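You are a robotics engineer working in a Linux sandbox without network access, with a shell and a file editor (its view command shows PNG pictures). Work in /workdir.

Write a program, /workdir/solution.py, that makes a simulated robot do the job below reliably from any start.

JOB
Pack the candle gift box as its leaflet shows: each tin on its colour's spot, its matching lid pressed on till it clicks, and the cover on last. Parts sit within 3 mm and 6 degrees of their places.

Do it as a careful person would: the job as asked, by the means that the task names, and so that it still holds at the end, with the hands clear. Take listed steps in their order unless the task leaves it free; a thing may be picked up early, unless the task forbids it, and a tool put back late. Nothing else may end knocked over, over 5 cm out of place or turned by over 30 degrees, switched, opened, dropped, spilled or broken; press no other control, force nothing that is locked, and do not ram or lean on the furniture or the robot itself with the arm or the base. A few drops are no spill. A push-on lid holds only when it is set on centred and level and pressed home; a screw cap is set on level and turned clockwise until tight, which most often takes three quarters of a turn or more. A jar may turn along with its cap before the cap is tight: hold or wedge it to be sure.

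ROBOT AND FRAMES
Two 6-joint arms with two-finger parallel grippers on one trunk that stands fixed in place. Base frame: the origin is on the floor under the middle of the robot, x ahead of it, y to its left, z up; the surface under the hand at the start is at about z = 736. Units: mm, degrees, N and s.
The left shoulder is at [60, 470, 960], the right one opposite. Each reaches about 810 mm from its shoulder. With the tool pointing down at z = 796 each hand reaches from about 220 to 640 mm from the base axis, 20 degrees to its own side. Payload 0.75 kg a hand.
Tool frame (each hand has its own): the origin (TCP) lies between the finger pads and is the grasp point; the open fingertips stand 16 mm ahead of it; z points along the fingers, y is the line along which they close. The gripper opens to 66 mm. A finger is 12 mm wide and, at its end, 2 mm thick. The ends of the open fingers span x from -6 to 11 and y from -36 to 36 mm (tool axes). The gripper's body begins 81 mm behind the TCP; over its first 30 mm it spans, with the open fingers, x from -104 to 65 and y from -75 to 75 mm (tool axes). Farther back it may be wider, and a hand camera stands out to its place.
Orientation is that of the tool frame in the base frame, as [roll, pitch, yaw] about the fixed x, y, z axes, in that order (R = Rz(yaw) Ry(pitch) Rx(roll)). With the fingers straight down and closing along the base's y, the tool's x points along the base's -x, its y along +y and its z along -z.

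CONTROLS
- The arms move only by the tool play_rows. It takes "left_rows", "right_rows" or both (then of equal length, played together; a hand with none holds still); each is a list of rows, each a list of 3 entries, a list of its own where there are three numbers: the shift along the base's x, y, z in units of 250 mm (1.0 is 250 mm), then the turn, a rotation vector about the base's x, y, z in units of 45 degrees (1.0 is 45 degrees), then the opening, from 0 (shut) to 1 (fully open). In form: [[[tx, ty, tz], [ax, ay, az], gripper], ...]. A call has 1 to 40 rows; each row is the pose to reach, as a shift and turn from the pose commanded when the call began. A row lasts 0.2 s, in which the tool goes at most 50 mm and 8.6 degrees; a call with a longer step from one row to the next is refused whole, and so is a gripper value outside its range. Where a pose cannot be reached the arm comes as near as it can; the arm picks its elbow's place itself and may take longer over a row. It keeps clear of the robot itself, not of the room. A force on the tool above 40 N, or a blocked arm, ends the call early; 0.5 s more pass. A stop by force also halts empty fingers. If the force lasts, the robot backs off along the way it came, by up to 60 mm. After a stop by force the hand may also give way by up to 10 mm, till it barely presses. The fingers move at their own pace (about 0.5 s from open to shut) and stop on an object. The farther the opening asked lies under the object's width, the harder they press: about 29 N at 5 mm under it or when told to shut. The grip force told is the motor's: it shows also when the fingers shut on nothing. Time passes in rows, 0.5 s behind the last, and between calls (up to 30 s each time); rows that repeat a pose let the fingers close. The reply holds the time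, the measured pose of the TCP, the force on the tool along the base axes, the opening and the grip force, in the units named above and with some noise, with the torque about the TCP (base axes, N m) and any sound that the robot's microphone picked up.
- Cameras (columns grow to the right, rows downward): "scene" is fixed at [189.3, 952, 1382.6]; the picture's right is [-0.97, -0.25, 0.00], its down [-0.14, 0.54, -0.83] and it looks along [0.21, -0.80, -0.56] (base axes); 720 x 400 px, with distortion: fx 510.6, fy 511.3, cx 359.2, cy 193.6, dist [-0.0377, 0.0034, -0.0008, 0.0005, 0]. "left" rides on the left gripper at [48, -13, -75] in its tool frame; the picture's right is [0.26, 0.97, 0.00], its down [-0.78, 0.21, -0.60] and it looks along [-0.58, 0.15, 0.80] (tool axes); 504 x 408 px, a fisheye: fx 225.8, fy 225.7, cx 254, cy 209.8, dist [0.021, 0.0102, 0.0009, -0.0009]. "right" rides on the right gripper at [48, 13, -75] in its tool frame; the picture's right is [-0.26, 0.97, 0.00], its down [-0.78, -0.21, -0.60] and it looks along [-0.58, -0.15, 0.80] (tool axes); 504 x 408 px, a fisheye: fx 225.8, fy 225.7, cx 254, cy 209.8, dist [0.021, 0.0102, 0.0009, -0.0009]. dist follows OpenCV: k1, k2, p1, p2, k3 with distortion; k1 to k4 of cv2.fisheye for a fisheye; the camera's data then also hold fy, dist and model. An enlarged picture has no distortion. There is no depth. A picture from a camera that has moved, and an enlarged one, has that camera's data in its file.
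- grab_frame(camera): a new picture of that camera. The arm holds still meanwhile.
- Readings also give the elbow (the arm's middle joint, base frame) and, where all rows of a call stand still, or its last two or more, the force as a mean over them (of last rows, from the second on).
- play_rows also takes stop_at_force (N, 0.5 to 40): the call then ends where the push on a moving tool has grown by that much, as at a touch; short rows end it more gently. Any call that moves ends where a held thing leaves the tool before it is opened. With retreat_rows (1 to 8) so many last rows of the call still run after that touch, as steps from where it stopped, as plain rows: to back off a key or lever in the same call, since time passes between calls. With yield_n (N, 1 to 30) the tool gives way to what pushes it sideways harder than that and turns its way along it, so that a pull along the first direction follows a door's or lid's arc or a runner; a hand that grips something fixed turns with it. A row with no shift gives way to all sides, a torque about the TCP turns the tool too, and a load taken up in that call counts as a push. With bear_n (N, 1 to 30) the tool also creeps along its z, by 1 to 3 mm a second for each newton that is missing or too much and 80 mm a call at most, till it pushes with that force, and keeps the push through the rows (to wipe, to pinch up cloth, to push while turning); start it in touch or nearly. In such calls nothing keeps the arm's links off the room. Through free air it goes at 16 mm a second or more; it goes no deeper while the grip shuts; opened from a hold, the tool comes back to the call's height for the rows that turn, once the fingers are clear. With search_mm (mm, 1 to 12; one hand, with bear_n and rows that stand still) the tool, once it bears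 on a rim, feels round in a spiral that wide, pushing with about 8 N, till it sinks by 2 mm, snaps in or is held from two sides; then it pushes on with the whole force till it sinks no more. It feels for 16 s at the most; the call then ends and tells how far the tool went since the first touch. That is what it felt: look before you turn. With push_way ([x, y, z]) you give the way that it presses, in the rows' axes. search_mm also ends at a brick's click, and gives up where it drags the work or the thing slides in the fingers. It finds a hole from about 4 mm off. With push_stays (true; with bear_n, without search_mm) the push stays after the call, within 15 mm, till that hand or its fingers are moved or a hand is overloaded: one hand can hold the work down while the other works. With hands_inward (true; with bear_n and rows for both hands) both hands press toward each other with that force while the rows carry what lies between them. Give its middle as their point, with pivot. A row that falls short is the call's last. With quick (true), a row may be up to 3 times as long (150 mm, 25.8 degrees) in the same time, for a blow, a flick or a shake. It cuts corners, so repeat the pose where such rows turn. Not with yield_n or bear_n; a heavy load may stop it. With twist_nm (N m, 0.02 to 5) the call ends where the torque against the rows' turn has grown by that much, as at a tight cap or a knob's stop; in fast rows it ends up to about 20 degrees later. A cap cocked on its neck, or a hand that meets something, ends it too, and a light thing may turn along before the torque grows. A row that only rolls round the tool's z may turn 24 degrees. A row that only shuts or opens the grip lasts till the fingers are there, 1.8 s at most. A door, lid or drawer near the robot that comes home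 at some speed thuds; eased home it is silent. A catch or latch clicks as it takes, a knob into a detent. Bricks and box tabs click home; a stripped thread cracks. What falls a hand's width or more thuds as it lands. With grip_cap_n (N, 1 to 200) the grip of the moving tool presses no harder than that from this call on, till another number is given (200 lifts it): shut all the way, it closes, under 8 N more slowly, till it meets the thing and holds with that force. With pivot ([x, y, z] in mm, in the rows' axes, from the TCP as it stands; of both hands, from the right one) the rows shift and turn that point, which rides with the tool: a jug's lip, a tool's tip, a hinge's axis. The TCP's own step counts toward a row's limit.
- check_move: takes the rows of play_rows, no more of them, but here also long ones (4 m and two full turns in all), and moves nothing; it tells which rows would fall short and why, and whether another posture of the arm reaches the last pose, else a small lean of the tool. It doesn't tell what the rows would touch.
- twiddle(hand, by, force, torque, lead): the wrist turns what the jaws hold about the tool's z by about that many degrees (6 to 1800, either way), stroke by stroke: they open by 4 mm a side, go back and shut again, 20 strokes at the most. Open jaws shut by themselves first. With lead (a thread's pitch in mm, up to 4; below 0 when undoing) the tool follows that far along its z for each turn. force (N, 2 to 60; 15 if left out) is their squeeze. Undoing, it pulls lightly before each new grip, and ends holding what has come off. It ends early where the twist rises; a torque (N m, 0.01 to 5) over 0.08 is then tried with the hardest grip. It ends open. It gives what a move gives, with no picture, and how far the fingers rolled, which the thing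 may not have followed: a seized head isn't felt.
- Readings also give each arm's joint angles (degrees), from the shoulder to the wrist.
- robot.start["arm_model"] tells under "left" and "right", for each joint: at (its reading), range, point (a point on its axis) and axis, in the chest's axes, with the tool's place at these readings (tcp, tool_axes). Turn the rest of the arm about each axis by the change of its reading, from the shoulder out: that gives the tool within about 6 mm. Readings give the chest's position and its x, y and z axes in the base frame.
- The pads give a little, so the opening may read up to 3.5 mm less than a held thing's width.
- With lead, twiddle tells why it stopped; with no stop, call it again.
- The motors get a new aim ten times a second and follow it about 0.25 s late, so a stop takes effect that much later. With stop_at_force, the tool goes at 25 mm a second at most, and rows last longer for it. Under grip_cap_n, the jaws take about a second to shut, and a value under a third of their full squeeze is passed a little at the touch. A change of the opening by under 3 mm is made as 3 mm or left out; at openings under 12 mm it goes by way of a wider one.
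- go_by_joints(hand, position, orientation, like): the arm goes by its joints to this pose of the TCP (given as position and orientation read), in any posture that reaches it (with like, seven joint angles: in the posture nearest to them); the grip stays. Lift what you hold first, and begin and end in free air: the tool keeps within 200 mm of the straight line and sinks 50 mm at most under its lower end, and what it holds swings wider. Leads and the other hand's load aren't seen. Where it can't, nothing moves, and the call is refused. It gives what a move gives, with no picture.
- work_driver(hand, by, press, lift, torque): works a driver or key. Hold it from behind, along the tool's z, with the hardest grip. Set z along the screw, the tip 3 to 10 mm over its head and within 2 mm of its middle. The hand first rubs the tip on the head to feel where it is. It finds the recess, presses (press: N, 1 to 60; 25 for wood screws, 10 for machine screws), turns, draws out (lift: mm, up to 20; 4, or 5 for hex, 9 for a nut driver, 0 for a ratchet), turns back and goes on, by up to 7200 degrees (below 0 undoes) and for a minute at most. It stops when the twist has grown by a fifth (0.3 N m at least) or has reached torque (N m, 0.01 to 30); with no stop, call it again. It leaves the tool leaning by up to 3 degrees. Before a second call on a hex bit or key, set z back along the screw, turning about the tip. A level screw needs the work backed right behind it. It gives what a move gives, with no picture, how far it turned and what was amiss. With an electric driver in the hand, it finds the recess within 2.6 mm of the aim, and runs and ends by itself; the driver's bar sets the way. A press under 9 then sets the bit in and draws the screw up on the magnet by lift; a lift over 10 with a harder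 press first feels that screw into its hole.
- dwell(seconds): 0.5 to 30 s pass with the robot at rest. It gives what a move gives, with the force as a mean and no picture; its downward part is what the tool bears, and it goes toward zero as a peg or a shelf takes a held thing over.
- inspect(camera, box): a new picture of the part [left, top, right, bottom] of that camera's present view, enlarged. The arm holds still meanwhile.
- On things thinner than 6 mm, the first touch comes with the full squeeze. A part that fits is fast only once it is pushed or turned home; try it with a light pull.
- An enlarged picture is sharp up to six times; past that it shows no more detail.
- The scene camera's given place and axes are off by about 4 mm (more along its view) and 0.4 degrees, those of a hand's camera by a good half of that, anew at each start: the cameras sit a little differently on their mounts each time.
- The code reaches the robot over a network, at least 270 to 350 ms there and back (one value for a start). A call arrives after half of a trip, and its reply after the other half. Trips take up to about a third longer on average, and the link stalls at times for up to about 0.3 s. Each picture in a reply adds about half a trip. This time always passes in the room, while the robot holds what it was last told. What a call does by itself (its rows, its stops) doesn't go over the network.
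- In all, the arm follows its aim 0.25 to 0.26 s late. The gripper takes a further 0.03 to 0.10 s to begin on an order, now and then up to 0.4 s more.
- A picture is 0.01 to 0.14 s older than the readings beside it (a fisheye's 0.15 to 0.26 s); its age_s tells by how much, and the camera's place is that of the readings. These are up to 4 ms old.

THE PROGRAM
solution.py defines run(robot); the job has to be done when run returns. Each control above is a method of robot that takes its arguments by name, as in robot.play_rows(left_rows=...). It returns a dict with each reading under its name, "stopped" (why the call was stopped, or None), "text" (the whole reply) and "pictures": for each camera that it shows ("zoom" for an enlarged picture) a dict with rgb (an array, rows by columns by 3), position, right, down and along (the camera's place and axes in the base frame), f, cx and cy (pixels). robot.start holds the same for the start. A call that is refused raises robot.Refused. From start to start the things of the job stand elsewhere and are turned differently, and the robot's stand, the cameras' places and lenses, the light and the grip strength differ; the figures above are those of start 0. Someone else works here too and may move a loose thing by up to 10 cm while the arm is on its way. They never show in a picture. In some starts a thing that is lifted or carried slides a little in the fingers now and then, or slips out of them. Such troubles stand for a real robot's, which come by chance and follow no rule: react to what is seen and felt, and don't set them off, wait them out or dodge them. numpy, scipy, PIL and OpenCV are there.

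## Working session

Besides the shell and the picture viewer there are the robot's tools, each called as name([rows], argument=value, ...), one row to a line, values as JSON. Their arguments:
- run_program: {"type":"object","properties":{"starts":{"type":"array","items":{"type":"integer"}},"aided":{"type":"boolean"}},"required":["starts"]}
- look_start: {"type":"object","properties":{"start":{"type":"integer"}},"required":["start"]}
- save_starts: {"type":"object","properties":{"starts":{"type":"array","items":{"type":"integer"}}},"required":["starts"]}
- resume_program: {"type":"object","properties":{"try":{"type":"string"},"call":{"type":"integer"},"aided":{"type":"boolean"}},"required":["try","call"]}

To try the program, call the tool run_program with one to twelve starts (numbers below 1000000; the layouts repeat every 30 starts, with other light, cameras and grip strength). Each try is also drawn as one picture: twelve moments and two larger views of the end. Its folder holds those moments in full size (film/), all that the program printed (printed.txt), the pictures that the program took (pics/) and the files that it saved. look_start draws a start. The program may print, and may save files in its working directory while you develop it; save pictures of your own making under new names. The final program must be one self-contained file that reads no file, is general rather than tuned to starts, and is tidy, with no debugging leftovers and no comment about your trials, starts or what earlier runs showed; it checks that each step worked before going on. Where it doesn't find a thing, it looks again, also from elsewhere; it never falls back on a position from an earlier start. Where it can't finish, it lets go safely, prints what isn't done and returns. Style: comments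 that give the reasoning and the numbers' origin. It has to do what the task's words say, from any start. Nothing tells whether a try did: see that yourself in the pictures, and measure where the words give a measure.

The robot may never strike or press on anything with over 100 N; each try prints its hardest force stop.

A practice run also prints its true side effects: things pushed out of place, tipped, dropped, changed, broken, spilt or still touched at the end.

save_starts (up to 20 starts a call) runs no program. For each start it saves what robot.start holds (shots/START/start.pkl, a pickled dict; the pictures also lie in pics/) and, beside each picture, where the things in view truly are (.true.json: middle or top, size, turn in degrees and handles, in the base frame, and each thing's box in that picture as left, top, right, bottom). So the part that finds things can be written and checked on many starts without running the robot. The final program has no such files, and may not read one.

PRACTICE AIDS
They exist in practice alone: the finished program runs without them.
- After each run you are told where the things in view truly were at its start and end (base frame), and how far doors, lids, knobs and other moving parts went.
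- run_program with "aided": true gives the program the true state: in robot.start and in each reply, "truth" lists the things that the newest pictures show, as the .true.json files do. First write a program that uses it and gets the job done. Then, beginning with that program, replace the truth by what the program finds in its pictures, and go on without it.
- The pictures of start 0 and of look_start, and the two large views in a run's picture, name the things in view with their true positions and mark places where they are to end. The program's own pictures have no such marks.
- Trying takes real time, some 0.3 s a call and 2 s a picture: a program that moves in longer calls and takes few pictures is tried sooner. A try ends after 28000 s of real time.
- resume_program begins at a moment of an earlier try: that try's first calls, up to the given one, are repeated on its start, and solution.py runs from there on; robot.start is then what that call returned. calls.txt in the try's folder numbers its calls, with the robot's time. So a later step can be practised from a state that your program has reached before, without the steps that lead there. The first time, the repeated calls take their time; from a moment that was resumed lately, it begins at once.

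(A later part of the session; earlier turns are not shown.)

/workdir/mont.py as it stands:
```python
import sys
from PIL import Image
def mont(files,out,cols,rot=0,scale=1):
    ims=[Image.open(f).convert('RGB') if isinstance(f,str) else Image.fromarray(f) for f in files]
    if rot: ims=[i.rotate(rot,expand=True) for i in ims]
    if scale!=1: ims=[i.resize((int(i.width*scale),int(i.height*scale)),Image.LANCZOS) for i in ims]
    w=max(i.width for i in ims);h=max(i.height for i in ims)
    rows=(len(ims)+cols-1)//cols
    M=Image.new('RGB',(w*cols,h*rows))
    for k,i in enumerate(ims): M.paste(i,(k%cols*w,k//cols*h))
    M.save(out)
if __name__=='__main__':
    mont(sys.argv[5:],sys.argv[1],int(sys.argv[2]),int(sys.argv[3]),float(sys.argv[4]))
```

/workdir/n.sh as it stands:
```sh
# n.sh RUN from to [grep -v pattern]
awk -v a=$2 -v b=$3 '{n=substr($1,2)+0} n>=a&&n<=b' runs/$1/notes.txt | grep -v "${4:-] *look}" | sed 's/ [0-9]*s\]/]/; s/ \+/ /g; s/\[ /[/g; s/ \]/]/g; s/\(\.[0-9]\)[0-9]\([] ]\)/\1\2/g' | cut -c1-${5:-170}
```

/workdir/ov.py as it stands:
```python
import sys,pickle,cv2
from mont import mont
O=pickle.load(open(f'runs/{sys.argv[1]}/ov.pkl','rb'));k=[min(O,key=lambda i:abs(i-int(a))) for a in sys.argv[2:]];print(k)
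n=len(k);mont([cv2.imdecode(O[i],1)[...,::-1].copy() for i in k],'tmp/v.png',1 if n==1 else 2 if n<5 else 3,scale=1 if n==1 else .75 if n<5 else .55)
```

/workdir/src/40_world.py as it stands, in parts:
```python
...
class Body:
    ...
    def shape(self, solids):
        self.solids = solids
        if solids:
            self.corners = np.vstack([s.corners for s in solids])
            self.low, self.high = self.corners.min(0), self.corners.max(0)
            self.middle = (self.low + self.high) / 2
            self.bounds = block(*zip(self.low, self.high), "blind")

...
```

```bash
cd /workdir; bash n.sh 020_start46 165 285 "] *look\|settle" 150 | head -70; python ov.py 020_start46 171 176 190 252 258 264
```

```text
[170] FALLEN blue tin 3 0.4 (array([426.34, 187.07, 771.5]), 89.43)
[170] ADOPT blue tin (73, 0.24) [423.8 207.9 29.1] 89.32
[170] MOVE blue tin 7.8 table 90
[177] gripped blue tin 61.4 [-1.0 0.8 -0.7 0.0 0.4 0.2] [0.6 -1.3 3.3]
[177] TROUBLE the fingers did not close well on the blue tin
[179] FIND blue tin [425.6 187.4 771.3]
[181] REFIT 2 [('blue tin', (67, 0.02), (70, 0.54)), ('first short divider', (32, 0.00), (36, 0.63)), ('second short divider', (58, 0.05), (60, 0.3))]
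[181] FALLEN blue tin 1 0.4 (array([425.48, 189.84, 773.1]), 89.92)
[187] FALLEN blue tin 3 0.4 (array([429.14, 193.33, 771.3]), 91.40)
[187] ADOPT blue tin (70, 0.40) [426.5 212.3 29.3] 89.82
[187] FIND long divider [455.0 203.1 759.3]
[189] REFIT 2 [('long divider', (95, 0.24), (98, 0.57))]
[189] FIND second short divider [453.8 234.6 759.3]
[191] MOVE blue tin 9.8 table 90
[197] gripped blue tin 54.0 [0.9 -0.1 1.3 0.1 -0.2 0.2] [0.2 0.6 7.1]
[197] TROUBLE the fingers did not close well on the blue tin
[199] FIND blue tin [427.5 191.3 771.4]
[201] REFIT 2 [('box', (564, 0.08), (584, 0.63))]
[201] FALLEN blue tin 1 0.4 (array([423.09, 190.94, 771.7]), 88.86)
[203] REFIT 2 [('blue tin', (68, 0.16), (63, 0.52))]
[207] FALLEN blue tin 3 0.5 (array([423.18, 202.48, 771.7]), 89.84)
[207] ADOPT blue tin (84, 0.54) [421.7 182.3 29.3] 89.23
[207] FIND second short divider [446.9 235.0 759.3]
[209] MOVE blue tin 7.5 table 90
[216] gripped blue tin 53.6 [0.8 0.1 -0.0 -0.0 -0.2 -0.2] [-1. 1.4 5.2]
[216] TROUBLE the fingers did not close well on the blue tin
[218] FIND blue tin [421.1 203.2 771.4]
[220] REFIT 2 [('box', (514, 0.09), (544, 0.71))]
[220] REFIT 2 [('blue tin', (91, 0.07), (94, 0.47))]
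[220] FALLEN blue tin 1 0.4 (array([412.42, 203.76, 774.2]), 89.17)
[226] FALLEN blue tin 3 0.4 (array([413.8 , 202.99, 771.3]), 89.59)
[226] ADOPT blue tin (92, 0.5) [415.4 182.2 29.1] 89.67
[226] FIND second short divider [439.1 235.8 759.2]
[228] MOVE blue tin 8.0 table 90
[235] gripped blue tin 53.6 [0.7 0.7 -0.1 0.1 -0.1 -0.3] [0.6 1.3 8.3]
[235] TROUBLE the fingers did not close well on the blue tin
[237] FIND blue tin [414.0 203.1 771.2]
[239] REFIT 2 [('box', (516, 0.10), (525, 0.77))]
[239] REFIT 2 [('blue tin', (94, 0.02), (93, 0.52))]
[239] FALLEN blue tin 1 0.4 (array([410.02, 190.91, 771.8]), 89.44)
[245] FALLEN blue tin 3 0.5 (array([407.77, 202.41, 771.5]), 89.57)
[245] ADOPT blue tin (79, 0.51) [409.9 181.8 29.1] 89.35
[245] FIND second short divider [432.1 235.9 759.2]
[247] MOVE blue tin 7.7 table 90
[253] gripped blue tin 53.3 [0.5 1.4 -1.4 0.3 -0.1 -0.0] [1.8 0.1 9.]
[256] own (108, 0.53) None off [28.8 6.9 -3.3 0.0 -1.2 -0.5] slid [-0.4 -0.8 0.0 -0. -1.2 -0.1] 52.6 [-6.6 4.2 21.4]
[258] REFIT 2 [('blue tin', (106, 0.13), (111, 0.63))]
[258] own (111, 0.63) None off [28.9 6. -4.5 -0.4 -3.1 -1.4] slid [0.6 -1.4 -12.4 -0. -3.1 0.2] 52.6 [-10.3 6.7 36.]
[258] TROUBLE something is in the left hand's way
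[261] REFIT 2 [('purple lid', (42, 0.00), (48, 0.60))]
[261] own (103, 0.41) None off [19.5 10.8 2.6 -0.7 -1.0 -0.2] slid [2.3 -0.1 -2. 0. -0.4 -0.0] 52.4 [-0.2 4.9 11.2]
[263] own (105, 0.41) None off [18.6 13.0 -1.7 -0.4 -0.9 -0.5] slid [2.1 -0.1 -1.8 -0. -0.6 0.0] 52.3 [-4.7 12.1 20.5]
[263] TROUBLE something is in the left hand's way
[267] own (97, 0.45) None off [19.7 10.4 1.9 -0.1 -0.3 0.2] slid [-0.4 0.1 0.4 -0.0 -0.4 0.1] 52.3 [5.7 -10. -5.8]
[269] own (106, 0.52) None off [11.8 6.6 0.8 -0.5 -0.4 -0.4] slid [-2.1 0.3 1.2 -0.0 -0.8 0.4] 52.3 [-1.3 3.3 13.6]
[269] TROUBLE something is in the left hand's way
[273] FIND blue tin [366.9 -21.9 781.0]
[276] REFIT 2 [('orange lid', (50, 0.01), (50, 1.0)), ('purple lid', (57, 0.01), (57, 1.0)), ('pink tin', (67, 0.04), (64, 0.78))]
[276] FALLEN blue tin 1 0.3 False
[278] REFIT 2 [('matchbox', (34, 0.01), (33, 0.96)), ('green lid', (57, 0.00), (53, 1.0))]
[280] FALLEN blue tin 3 0.3 False
[282] FALLEN blue tin 1 0.3 False
[285] FALLEN blue tin 1 0.3 False
[170, 174, 189, 251, 258, 263]
```

View /workdir/tmp/v.png

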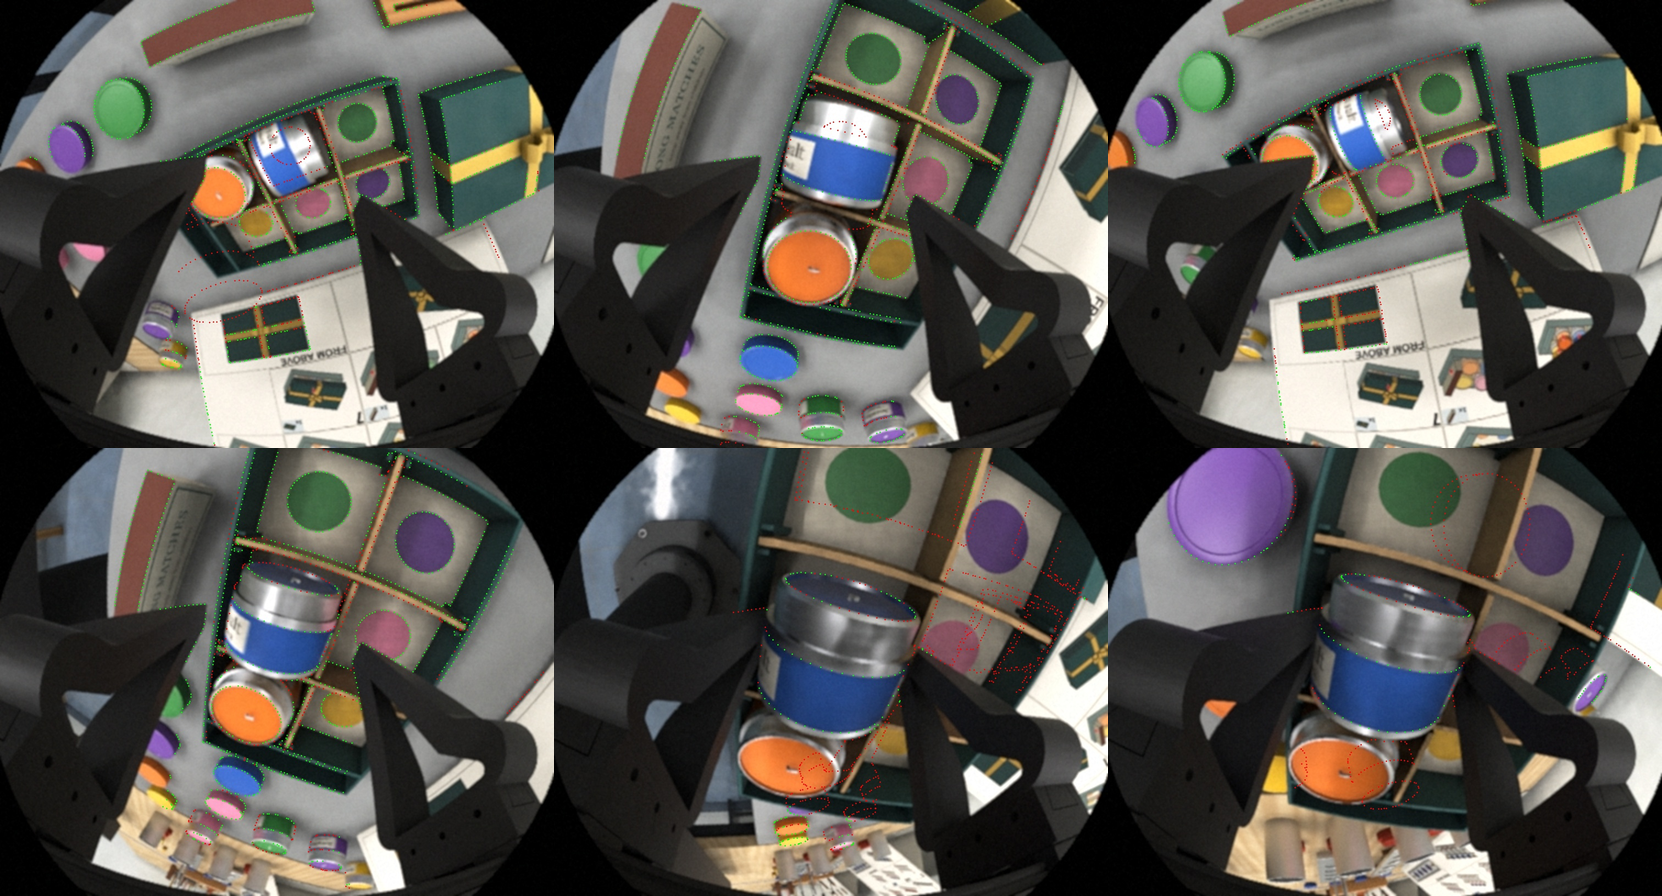

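```bash
cd /workdir && grep -A22 Traceback runs/020_start33/notes.txt | grep -v "\^" | tail -9 | cut -c1-150; bash n.sh 020_start33 803 835 "] *look\|settle" 150 | head -20; bash n.sh 020_start36 715 750 "] *look\|settle" 150; python ov.py 020_start36 722 725 728; cp tmp/v.png tmp/v1.png; python ov.py 020_start43 760 762 765; python - <<'E'
import cv2,numpy as np
a=cv2.imread('tmp/v1.png');b=cv2.imread('tmp/v.png');h,w=a.shape[0]//2,a.shape[1]//2;a[h:,w:]=b[h:,:w];cv2.imwrite('tmp/v.png',cv2.resize(a,None,fx=.8,fy=.8,interpolation=cv2.INTER_AREA))
E
```

```text
 File "solution.py", line 1863, in find
 T = scene.seek_fallen(body, pictures) if body.kind in GRIPS else None
 File "solution.py", line 1404, in seek_fallen
 world.observe(pictures, (16, 6, 3, 2))
 File "solution.py", line 661, in observe
 views = [self.linearise(picture, slop, root, widest)
 File "solution.py", line 641, in linearise
 edges["offsets"], edges["scores"] = self.match(picture, edges, 2 * edges["widths"].max() + 2)
[809] gripped matchbox 41.2 [-2.0 0.8 -0.3 0.0 0.3 0.0] [-1.2 2. 2.5]
[810] TROUBLE the left arm has no clear way to [380. 229. 809.]
[814] own (77, 0.58) None off [1.3 -23.3 0.8 -0.3 -0.5 -0.6] slid [-1.1 0.2 0.1 0.0 -0.6 0.1] 41.2 [-0.9 2.5 2.4]
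[816] own (80, 0.85) None off [1.2 -7.6 0.0 -0.4 -0.8 0.0] slid [-1.0 0.2 0.2 -0.0 -0.4 0.0] 41.2 [-1.4 2.6 2.1]
[818] down -1.5 short 1.7 [-0.3 -0.2 2.5]
[819] own (81, 0.91) None off [1.4 -0.0 -0.7 -0.1 0.1 -0.1] slid [-1.0 0.2 0.2 -0.1 -0.5 0.0] 41.2 [-0.3 -0.2 2.5]
[823] own (94, 0.98) None off [1.5 0.6 -1.1 0.0 0.1 -0.5] slid None 66.0 [2.4 -3.2 -4.1]
[823] gauge (94, 0.98) [0.0 -0.1 -0.0 -0.1 -0. -0.0]
[823] placed matchbox [1.9 -0.6 0.5]
[823] FIND matchbox [389.5 -1.9 750.1]
[826] FALLEN matchbox 1 0.8 (array([389.45, -1.25, 751.3]), 90.10)
[832] FALLEN matchbox 3 0.9 (array([389.46, -0.92, 751.2]), 89.72)
[832] PRINT -0.9 1.0 0.74
[832] PRINT -0.9 1.0 0.60
[832] PRINT -0.9 1.0 0.68
[832] ADOPT matchbox (130, 0.99) [370.2 -9.3 10.2] 89.72
[832] MOVE matchbox 12.5 table 90
[715] FALLEN matchbox 1 0.3 False
[718] FALLEN matchbox 1 0.3 False
[720] FALLEN matchbox 1 0.8 (array([404.35, 115.65, 755.3]), 89.04)
[727] FALLEN matchbox 3 0.3 (array([555.19, 203.78, 767.2]), 112.31)
[727] PRINT 0.4 0.0 0.00
[727] PRINT 0.1 0.0 0.00
[727] PRINT 0.3 0.0 0.00
[727] ADOPT matchbox (27, 0.29) [559.5 184.9 14.2] 67.16
[727] PLAN matchbox inf None
[727] TROUBLE no arm can bring the matchbox to its place
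[727] FIND matchbox [555.3 203.8 766.8]
[730] FALLEN matchbox 1 0.3 False
[734] FALLEN matchbox 3 0.3 False
[736] FALLEN matchbox 1 0.3 False
[738] FALLEN matchbox 1 0.3 False
[740] FALLEN matchbox 1 0.3 False
[742] FALLEN matchbox 1 0.3 False
[744] FALLEN matchbox 1 0.3 False
[746] PLAN matchbox inf None
[746] TROUBLE no arm can bring the matchbox to its place
[746] FIND matchbox [555.4 203.1 766.9]
[748] FALLEN matchbox 1 0.3 False
[722, 724, 727]
[759, 762, 764]
```

View /workdir/tmp/v.png

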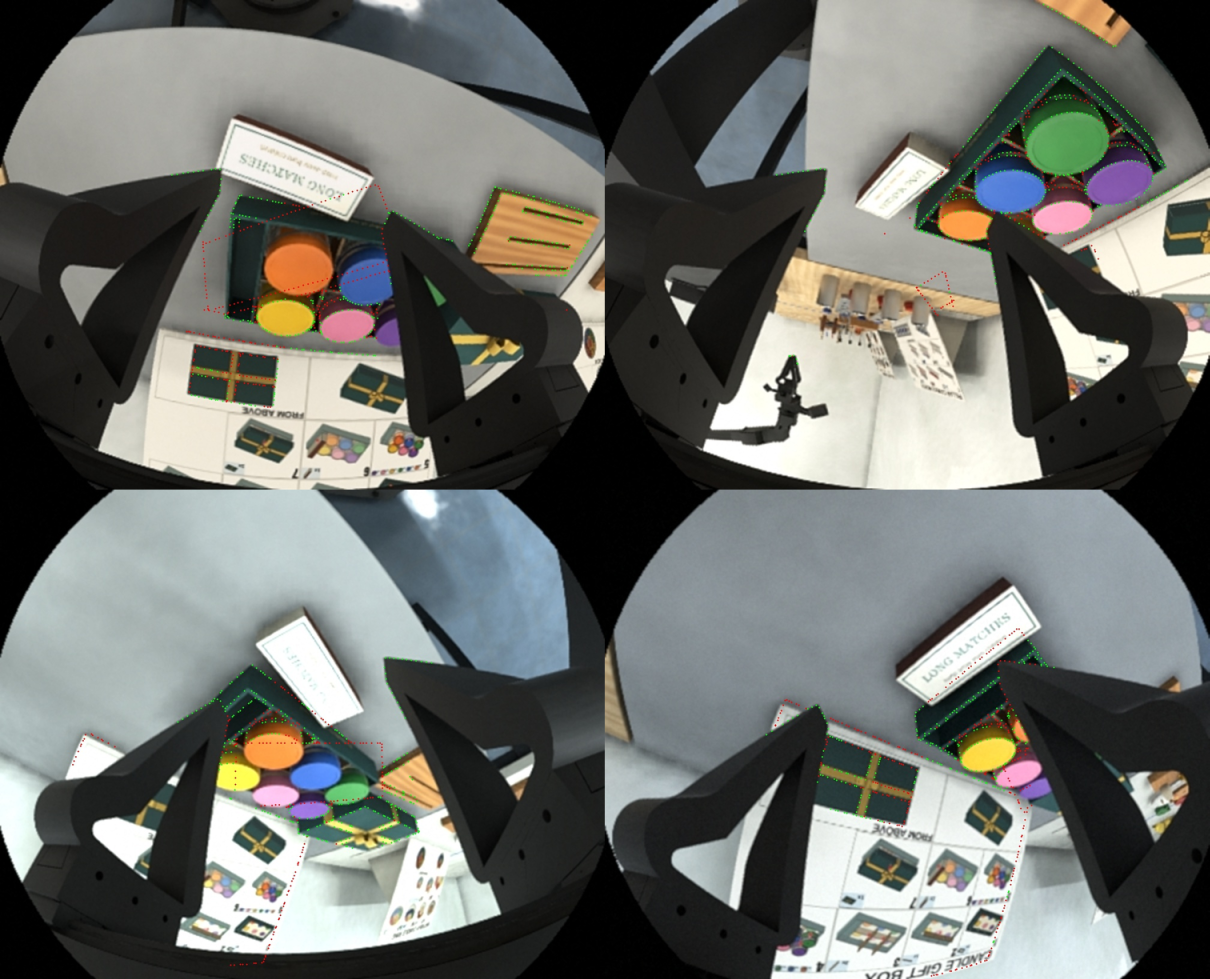

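```bash
cd /workdir && ls && wc -l src/*.py && cat build.py && cat exp_fall.py
```

```text
build.py
cal.py
dev.py
devtail.py
ed.py
ev.py
exp_fall.py
fal.py
lib.py
low.py
mb.py
mont.py
n.sh
old
ov.py
pics
pl.py
pl2.py
rp.py
rp2.py
rr.py
runs
shots
sl.py
solution.py
src
start0
tmp
tr.py
tt.py
why.py
    16 src/00_head.py
   113 src/10_geom.py
    96 src/20_solids.py
   177 src/30_things.py
   283 src/40_world.py
   308 src/50_arm.py
   182 src/60_sight.py
   275 src/65_scene.py
   302 src/70_plan.py
   341 src/80_job.py
   244 src/90_run.py
  2337 total
"""python build.py [final | extra dev files...]"""
import sys,glob,re
final=sys.argv[1:]==['final']
t='\n\n\n'.join(open(f).read().strip('\n') for f in sorted(glob.glob('/workdir/src/*.py')))+'\n'
if final: t=''.join(l for l in t.splitlines(True) if '# DEV' not in l)
else: t+=''.join('\n\n'+open(f).read() for f in sys.argv[1:]+['/workdir/devtail.py'])
open('/workdir/solution.py','w').write(t)
STAGED={}
def bring(J,b,move,_bring=Job.bring):
    """practice only: let things go on their way to the box"""
    rg=STAGED.setdefault('rg',np.random.default_rng(int(J.robot.start['left_position'][0]*10)));pick=STAGED.setdefault('c',COLOURS[rg.integers(6)])
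    STAGED.get(b,[]).append((len(LOG),round(tilt_of(b.pose)),DEV['truth'].get(b.name,{}).get('tilt')))
    if b.name not in('matchbox','cover',pick+' tin') or b in STAGED or not move.arm or move.seat.parent is J.scene.table: return _bring(J,b,move)
    STAGED[b]=[];J.take(b,move);arm=move.arm;arm.go(raised(arm.pose,25),step=10);J.make_way(arm,J.scene.box.pose[:3,3])
    goal=raised(J.planner.stance(arm,b,b.local,move.seat.pose,move.grip.width+7,(1,.5,.1))[1],52)
    way=arm.line(raised(arm.pose,35),goal,30);k=int(len(way)*rg.uniform(.25,.8))
    for i in range(50):
        T=way[k] if b.kind=='cover' else raised(way[k],12)@pose(matrix=rot((radians(rg.choice([-1,1])*rg.uniform(25,40)),0,0)))
        if arm.reaches(T,5): break
    J.travel(arm,T);J.unseat(b);arm.held=None;arm.grip(66,grip_cap_n=200);arm.back_off(35);raise Trouble('staged')
Job.bring=bring
def finish(J,f=Job.finish):
    f(J);print({b.name:v for b,v in STAGED.items() if b not in('rg','c')})
Job.finish=finish
```

```bash
cd /workdir && cat src/00_head.py src/10_geom.py src/20_solids.py src/30_things.py
```

```text
"""Pack the candle gift box."""
import itertools
from typing import NamedTuple

import cv2
import numpy as np
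from numpy import degrees, radians
from numpy.linalg import inv, norm
from scipy.linalg import block_diag, eigvalsh
from scipy.spatial import ConvexHull
from scipy.spatial.transform import Rotation

HANDS = ("left", "right")
UP = np.array([0.0, 0.0, 1.0])


# ---------------------------------------------------------------- poses
# A pose is a 4 x 4 matrix in mm; a twist is [shift in mm, rotation vector].

def rot(vector):
    return cv2.Rodrigues(np.asarray(vector, float))[0]


def rotvec(matrix):
    return Rotation.from_matrix(matrix).as_rotvec()


def pose(position=(0, 0, 0), matrix=None):
    T = np.eye(4)
    T[:3, 3] = position
    if matrix is not None:
        T[:3, :3] = matrix
    return T


def flat(x, y, z=0.0, yaw=0.0):
    """A level pose; yaw in degrees."""
    return pose((x, y, z), rot(UP * radians(yaw)))


def yaw_of(T):
    return degrees(np.arctan2(T[1, 0], T[0, 0]))


def tilt_of(T):
    return degrees(np.arccos(np.clip(T[2, 2], -1, 1)))


def wrap(angle, period=360):
    return (angle + period / 2) % period - period / 2


def apply(T, points):
    return np.asarray(points, float) @ T[:3, :3].T + T[:3, 3]


def raised(T, height):
    return pose(UP * height) @ T


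def twist_to(A, B):
    """The twist, in base axes, that takes pose A to pose B."""
    return np.r_[B[:3, 3] - A[:3, 3], rotvec(B[:3, :3] @ A[:3, :3].T)]


def twisted(T, twist):
    return pose(T[:3, 3] + twist[:3], rot(twist[3:]) @ T[:3, :3])


def unit(v):
    return v / (norm(v, axis=-1, keepdims=True) + 1e-12)


def squared_up(matrix):
    """The rotation nearest to a matrix that was given with few digits."""
    u, _, v = np.linalg.svd(matrix)
    return u @ v


# ---------------------------------------------------------------- pictures

class Picture:
    """A hand camera's picture, fisheye or enlarged."""

    def __init__(self, arm, data):
        self.arm = arm
        self.postures = {}      # the joint angles of both arms at the time
        self.rgb = np.asarray(data["rgb"], np.float32)
        self.focal = np.array([data["f"], data.get("fy", data["f"])], float)
        self.centre = np.array([data["cx"], data["cy"]], float)
        self.k = data["dist"] if data.get("model") == "fisheye" else None
        axes = np.c_[data["right"], data["down"], data["along"]]
        self.read = pose(data["position"], squared_up(axes))

    def _stretch(self, angle):
        a, k = angle * angle, self.k
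        return 1 + a * (k[0] + a * (k[1] + a * (k[2] + a * k[3])))

    def project(self, points):
        """Pixels of points given in the camera's frame."""
        side = norm(points[..., :2], axis=-1) + 1e-9
        # Beyond 1.45 rad nothing is in view, and the lens formula folds back.
        angle = np.minimum(np.arctan2(side, points[..., 2]), 1.45)
        radius = np.tan(angle) if self.k is None else angle * self._stretch(angle)
        return self.centre + self.focal * points[..., :2] * (radius / side)[..., None]

    def rays(self, pixels):
        xy = (pixels - self.centre) / self.focal
        radius = norm(xy, axis=-1, keepdims=True) + 1e-9
        angle = np.arctan(radius)
        if self.k is not None:
            for _ in range(6):
                angle = np.minimum(radius / self._stretch(angle), 1.6)
        return np.concatenate([xy * np.sin(angle) / radius, np.cos(angle)], -1)

    def shows(self, pixels):
        """Whether pixels lie in the frame and in the fisheye's lit circle."""
        size = np.array(self.rgb.shape[1::-1])
        inside = ((pixels > 2) & (pixels < size - 3)).all(-1)
        if self.k is not None:
            inside &= norm(pixels - size / 2, axis=-1) < size[0] / 2 - 10
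        return inside

    def colours(self, pixels):
        """Colours at a two-dimensional array of pixels."""
        return cv2.remap(self.rgb, pixels.astype(np.float32), None, cv2.INTER_LINEAR,
                         borderMode=cv2.BORDER_REPLICATE)


# ---------------------------------------------------------------- solids
# Things are modelled from convex solids, so that both their edges and the
# colours on either side of an edge can be foretold for any view.

# Colours of faces that look upward, read from the hand cameras' pictures. The
# fourth number tells how far the brightness can be trusted: bare metal mirrors.
PAINT = {
    "orange": (235, 125, 45, 1), "blue": (55, 105, 195, 1), "green": (65, 155, 80, 1),
    "yellow": (228, 188, 50, 1), "pink": (228, 140, 178, 1), "purple": (125, 72, 178, 1),
    "table": (135, 138, 142, 1), "teal": (44, 82, 82, 1), "cream": (215, 208, 190, 1),
    "card": (178, 146, 100, 1), "wood": (178, 122, 72, 1), "gold": (205, 172, 72, 1),
    "brown": (140, 86, 76, 1), "paper": (215, 207, 188, 1), "metal": (215, 218, 222, 0.3),
    "finger": (48, 46, 45, 1), "groove": (95, 62, 36, 1), "sheet": (250, 248, 244, 1),
    "shade": (42, 44, 42, 1), "blind": (0, 0, 0, 0),
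}
EDGE_STEP = 2.5  # mm between the points tried along an edge


class Hull:
    """The convex hull of some corners."""

    def __init__(self, corners, paint):
        self.corners, self.name, self.paint = np.asarray(corners, float), paint, PAINT[paint]
        hull = ConvexHull(self.corners)
        self.planes = np.unique(hull.equations.round(6), axis=0)
        pairs = {tuple(sorted(set(hull.simplices[i]) & set(hull.simplices[j])))
                 for i, near in enumerate(hull.neighbors) for j in near
                 if hull.equations[i, :3] @ hull.equations[j, :3] < 0.97}
        points, ways = [], []
        for a, b in self.corners[sorted(pairs)]:
            n = max(1, int(norm(b - a) / EDGE_STEP + 0.37))
            points.append(a + (b - a) * ((np.arange(n) + 0.5) / n)[:, None])
            ways.append(np.tile(unit(b - a), (n, 1)))
        self.points, self.ways = np.vstack(points), np.vstack(ways)

    def edges(self, eye):
        return self.points, self.ways

    def distance(self, points):
        """How far outside the points are at the least."""
        return (points @ self.planes[:, :3].T + self.planes[:, 3]).max(1)

    def hit(self, eye, rays):
        """Distance along each ray (inf for a miss) and the normal there."""
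        slope = rays @ self.planes[:, :3].T
        slope[slope == 0] = 1e-12
        t = -(self.planes[:, :3] @ eye + self.planes[:, 3]) / slope
        entries = np.where(slope < 0, t, -np.inf)
        enter, leave = entries.max(1), np.where(slope > 0, t, np.inf).min(1)
        return (np.where((enter < leave) & (enter > 0), enter, np.inf),
                self.planes[entries.argmax(1), :3])


def block(xs, ys, zs, paint):
    return Hull(list(itertools.product(xs, ys, zs)), paint)


class Drum:
    """An upright cylinder."""

    def __init__(self, radius, zs, paint, at=(0, 0)):
        self.radius, self.zs, self.at = radius, zs, np.r_[at, 0.0]
        self.name, self.paint = paint, PAINT[paint]
        a = np.linspace(0, 2 * np.pi, 56, endpoint=False)
        ring = np.c_[np.cos(a), np.sin(a), 0 * a]
        self.corners = np.vstack([self.at + radius * ring + UP * z for z in zs])
        self.ways = np.tile(np.cross(UP, ring), (2, 1))

    def edges(self, eye):
        """The two rims, and the two lines where the side turns out of view."""
        x, y, _ = eye - self.at
        half = np.arccos(min(1.0, self.radius / (np.hypot(x, y) + 1e-9)))
        heights = np.linspace(*self.zs, 6)[1:-1]
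        sides = [self.at + (self.radius * np.cos(a), self.radius * np.sin(a), z)
                 for a in np.arctan2(y, x) + np.array([-half, half]) for z in heights]
        return np.vstack([self.corners, sides]), np.vstack([self.ways, [UP] * len(sides)])

    def distance(self, points):
        z = points[:, 2]
        return np.maximum(norm(points[:, :2] - self.at[:2], axis=1) - self.radius,
                          np.maximum(self.zs[0] - z, z - self.zs[1]))

    def hit(self, eye, rays):
        o = eye - self.at
        a = rays[:, 0] ** 2 + rays[:, 1] ** 2 + 1e-12
        b = rays[:, :2] @ o[:2]
        square = b * b - a * (o[:2] @ o[:2] - self.radius ** 2)
        root = np.sqrt(np.maximum(square, 0))
        low, high = ((z - o[2]) / (rays[:, 2] + 1e-12) for z in self.zs)
        wall, cap = (-b - root) / a, np.minimum(low, high)
        enter, leave = np.maximum(wall, cap), np.minimum((root - b) / a, np.maximum(low, high))
        normal = np.where((cap > wall)[:, None], -np.sign(rays[:, 2:]) * UP,
                          (o + rays * wall[:, None]) * (1, 1, 0) / self.radius)
        return np.where((square > 0) & (enter < leave) & (enter > 0), enter, np.inf), normal


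# ---------------------------------------------------------------- the kit
# Sizes were measured by fitting these models to close pictures of the parts.
# Each thing's frame lies in the middle of its foot, x along its length, z up.

TABLE_Z = 738.0  # the given 736 mm, give or take the stand; refined by the cameras

# The box: x points to the matchbox pocket. Its walls are 3 mm thick.
BOX_HALF, BOX_RIM, BOX_FLOOR = (105.8, 62.2), 32.6, 3.2
WELL_X, WELL_Y, POCKET_X = (-103.0, 75.9), 59.3, (78.9, 103.0)
WELL_MIDDLE, PITCH, SPOT_RADIUS = -13.5, 60.5, 16.8
# The colours in the leaflet's order, and where their spots are printed.
COLOURS = ("orange", "blue", "green", "yellow", "pink", "purple")
SPOTS = {colour: (WELL_MIDDLE + PITCH * (1 - i % 3), PITCH * (i // 3 - 0.5))
         for i, colour in enumerate(COLOURS)}
CROSSINGS = (WELL_MIDDLE + PITCH / 2, WELL_MIDDLE - PITCH / 2)

LONG_HALF, SHORT_HALF, DIVIDER_HEIGHT = 88.5, 58.4, 27.9
RACK_SLOTS, RACK_FLOOR = (36.0, 0.0, -36.0), 5.0
TIN_RADIUS, TIN_SHOULDER, TIN_TOP, NECK_RADIUS = 26.0, 31.0, 41.6, 24.0
LID_RADIUS, LID_HEIGHT, LID_SEAT = 26.3, 13.9, 29.7
MATCHBOX_HALF, MATCHBOX_HEIGHT = (54.9, 9.8), 42.0
COVER_HALF, COVER_TOP, BOW_TOP, COVER_SEAT = (110.6, 67.0), 34.8, 57.0, 15.2
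SHEET_HALF, SHEET_LENGTH, SHEET_LEAN = 210.0, 306.0, radians(29.7)


def both(half):
    return -half, half


def box_solids():
    (x, y), walls = BOX_HALF, (0, BOX_RIM)
    solids = [block(both(x), (s * WELL_Y, s * y), walls, "teal") for s in (-1, 1)]
    solids += [block(xs, both(WELL_Y), walls, "teal")
               for xs in ((-x, WELL_X[0]), (WELL_X[1], POCKET_X[0]), (POCKET_X[1], x))]
    solids += [block(WELL_X, both(WELL_Y), (0, BOX_FLOOR), "cream"),
               block(POCKET_X, both(WELL_Y), (0, BOX_FLOOR), "teal")]
    solids += [Drum(SPOT_RADIUS, (2, BOX_FLOOR + 0.02), c, SPOTS[c]) for c in COLOURS]
    # Pairs of ribs, 3.8 mm apart and bevelled at the top, guide the dividers' ends.
    for s in (-1, 1):
        rib = [(s * 1.9, BOX_FLOOR), (s * 4.9, BOX_FLOOR), (s * 4.9, 30.1), (s * 1.9, 28.5)]
        for wall, inward in zip(WELL_X, (4.1, -4.1)):
            solids.append(Hull([(wall + d, u, z) for d in (0, inward) for u, z in rib], "teal"))
        for at, side in itertools.product(CROSSINGS, (-1, 1)):
            solids.append(Hull([(at + u, side * (WELL_Y - d), z)
                                for d in (0, 4.1) for u, z in rib], "teal"))
    return solids


def shade_solid(x, y, half_x, half_y):
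    """The dark round a packed part, where no edge of the box shows any more."""
    solid = block((x - half_x, x + half_x), (y - half_y, y + half_y), (0, 22), "shade")
    solid.points, solid.ways = solid.points[:0], solid.ways[:0]
    return solid


def divider_solids(half, notches, web):
    """A 3 mm card; at each notch only the web's heights are left."""
    ends = [-half] + [at + d for at in notches for d in both(2.0)] + [half]
    solids = [block(ends[i:i + 2], both(1.4), (0, DIVIDER_HEIGHT), "card")
              for i in range(0, len(ends), 2)]
    return solids + [block((at - 2, at + 2), both(1.4), web, "card") for at in notches]


def rack_solids():
    grooves = [block(both(half + 3), (y - 2.8, y + 2.8), (11, 12.22), "groove")
               for half, y in zip((LONG_HALF, SHORT_HALF, SHORT_HALF), RACK_SLOTS)]
    return [block(both(100), both(48), (0, 12.2), "wood")] + grooves


def tin_solids(colour):
    """Body, neck, label and wax."""
    return [Drum(TIN_RADIUS - 0.05, (0, TIN_SHOULDER), "metal"),
            Drum(NECK_RADIUS, (TIN_SHOULDER, TIN_TOP - 0.5), "metal"),
            Drum(TIN_RADIUS, (4.2, 26.2), colour),
            Drum(21.8, (TIN_TOP - 0.1, TIN_TOP), colour)]


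def lid_solids(colour, z=0.0):
    return [Drum(LID_RADIUS, (z, z + LID_HEIGHT), colour)]


def matchbox_solids():
    xs, ys, top = both(MATCHBOX_HALF[0]), both(MATCHBOX_HALF[1]), MATCHBOX_HEIGHT
    strikers = [block(xs, ys, zs, "brown") for zs in ((0, 0.05), (top - 0.05, top))]
    return [block(xs, ys, (0.05, top - 0.05), "paper")] + strikers


def cover_solids():
    """Shell, two ribbons, and the bow, whose folds are not modelled."""
    (x, y), ribbon = COVER_HALF, both(9.2)
    return [block(both(x), both(y), (0, COVER_TOP), "teal"),
            block(both(x + 0.1), ribbon, (0, COVER_TOP + 0.1), "gold"),
            block(ribbon, both(y + 0.1), (0, COVER_TOP + 0.1), "gold"),
            block(both(31), both(10.5), (COVER_TOP, BOW_TOP + 1), "blind")]


def on_sheet(x, up, proud=0.0):
    """A point of the leaflet, which leans back from its foot."""
    s, c = np.sin(SHEET_LEAN), np.cos(SHEET_LEAN)
    return x, up * s - proud * c, up * c + proud * s


def leaflet_solids():
    """The sheet and its boldest drawing, the shut box from above."""
    def patch(xs, ups, proud, paint):
        return Hull([on_sheet(*p) for p in itertools.product(xs, ups, (-2, proud))], paint)
    return [patch(both(SHEET_HALF), (0, SHEET_LENGTH), 0, "sheet"),
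            patch((45, 157.5), (17, 84.5), 0.05, "teal"),
            patch((45, 157.5), (46.1, 55.5), 0.1, "gold"),
            patch((96.6, 106), (17, 84.5), 0.1, "gold")]


def finger_solids(side):
    """A finger, y counted outward from its pad: the exact tip, and the rest roughly."""
    tip = [(x, y, 15.7) for x in (-0.3, 9.6) for y in (0, 1.8)]
    tip += [(18, 0, -25), (18.1, 18.3, -25), (-14.1, 3.6, -25), (-14.1, 18.3, -25)]
    rest = [(x, y, z) for z, xs, ys in ((-14, (-13, 16.5), (-0.3, 14)), (-40, (-36, 27), (-0.5, 23)),
                                        (-54, (-36, 27), (-1, 23)), (-82, (-26, 20), (-1, 24)))
            for x in xs for y in ys]
    mirror = np.array([1, side, 1])
    knuckle = list(itertools.product((-10, 24), (15, 35), (-60, -38)))
    return [Hull(tip * mirror, "finger"), Hull(rest * mirror, "blind"), Hull(knuckle * mirror, "blind")]


# The gripper's rail, its motor, and the bracket that stands out at its back (tool axes).
PALM = (((-26, 22), (-76, 76), (-108, -81)), ((-30, 25), (-28, 28), (-215, -108)),
        ((-106, -30), (-24, 24), (-160, -100)))

# Ranges of hue (degrees), saturation and value by which a paint is searched for.
HUES = {
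    "orange": (10, 36, 0.5, 1, 0.4, 1), "yellow": (39, 64, 0.42, 1, 0.4, 1),
    "green": (100, 152, 0.28, 1, 0.25, 1), "blue": (200, 234, 0.48, 1, 0.25, 1),
    "purple": (250, 293, 0.28, 1, 0.2, 1), "pink": (297, 356, 0.15, 0.65, 0.45, 1),
    "teal": (150, 206, 0.22, 1, 0.08, 0.6), "gold": (36, 64, 0.35, 1, 0.35, 1),
    "wood": (16, 43, 0.33, 0.8, 0.25, 1), "brown": (-14, 22, 0.24, 0.62, 0.25, 0.85),
    "white": (0, 360, 0, 0.26, 0.5, 1), "card": (22, 48, 0.25, 0.62, 0.25, 1),
}


def grid(xs, ys, z):
    return np.array([(x, y, z) for x in xs for y in ys], float)


def ring(radius, z, n=10):
    a = np.linspace(0, 2 * np.pi, n, endpoint=False)
    return np.c_[radius * np.cos(a), radius * np.sin(a), np.full(n, z)]


def outline(x, y, z):
    return np.vstack([grid(np.linspace(-x, x, 7)[1:-1], both(y), z),
                      grid(both(x), np.linspace(-y, y, 5)[1:-1], z)])


def probes(body):
    """How a thing is recognised: groups of (paint, 1 if there or -1 if not, points)."""
    kind, colour = body.kind, body.colour
    if colour:
        top, radius = body.high[2], body.solids[-1].radius
        return [(colour, 1, ring(radius - 5, top)), (colour, 1, ring(9, top, 5)),
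                (colour, -1, ring(radius + 5, top, 14))]
    if kind == "box":
        spots = [(c, 1, ring(9, top, 4) + (*SPOTS[c], 0)) for c, top in body.tops.items()]
        return 2 * [("teal", 1, outline(104, 61, BOX_RIM - 6))] + spots
    if kind == "cover":
        return [("teal", 1, grid((-100, -60, -20, 20, 60, 100), (-58, -22, 22, 58), COVER_TOP)),
                ("gold", 1, grid((-100, -75, -50, 50, 75, 100), both(4), COVER_TOP)),
                ("gold", 1, grid(both(4), (-58, -40, -25, 25, 40, 58), COVER_TOP))]
    if kind == "rack":
        return [("wood", 1, outline(94, 42, 12)), ("wood", -1, outline(107, 55, 12)),
                ("wood", 1, grid((-60, 0, 60), both(18), 12))]
    if kind == "matchbox":
        return [("brown", 1, grid(np.linspace(-49, 49, 7), both(4), MATCHBOX_HEIGHT))] * 2 + [
            ("brown", -1, outline(61, 16, MATCHBOX_HEIGHT))]
    return [("teal", 1, np.array([on_sheet(x, u) for x in (53, 86, 116, 150) for u in (27, 74)])),
            ("gold", 1, np.array([on_sheet(x, 51) for x in (55, 78, 124, 148)]
                                 + [on_sheet(101, u) for u in (27, 74)])),
            ("white", 1, np.array([on_sheet(x, u) for x in (19, 35, 168, 184) for u in (27, 74)]))]
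```

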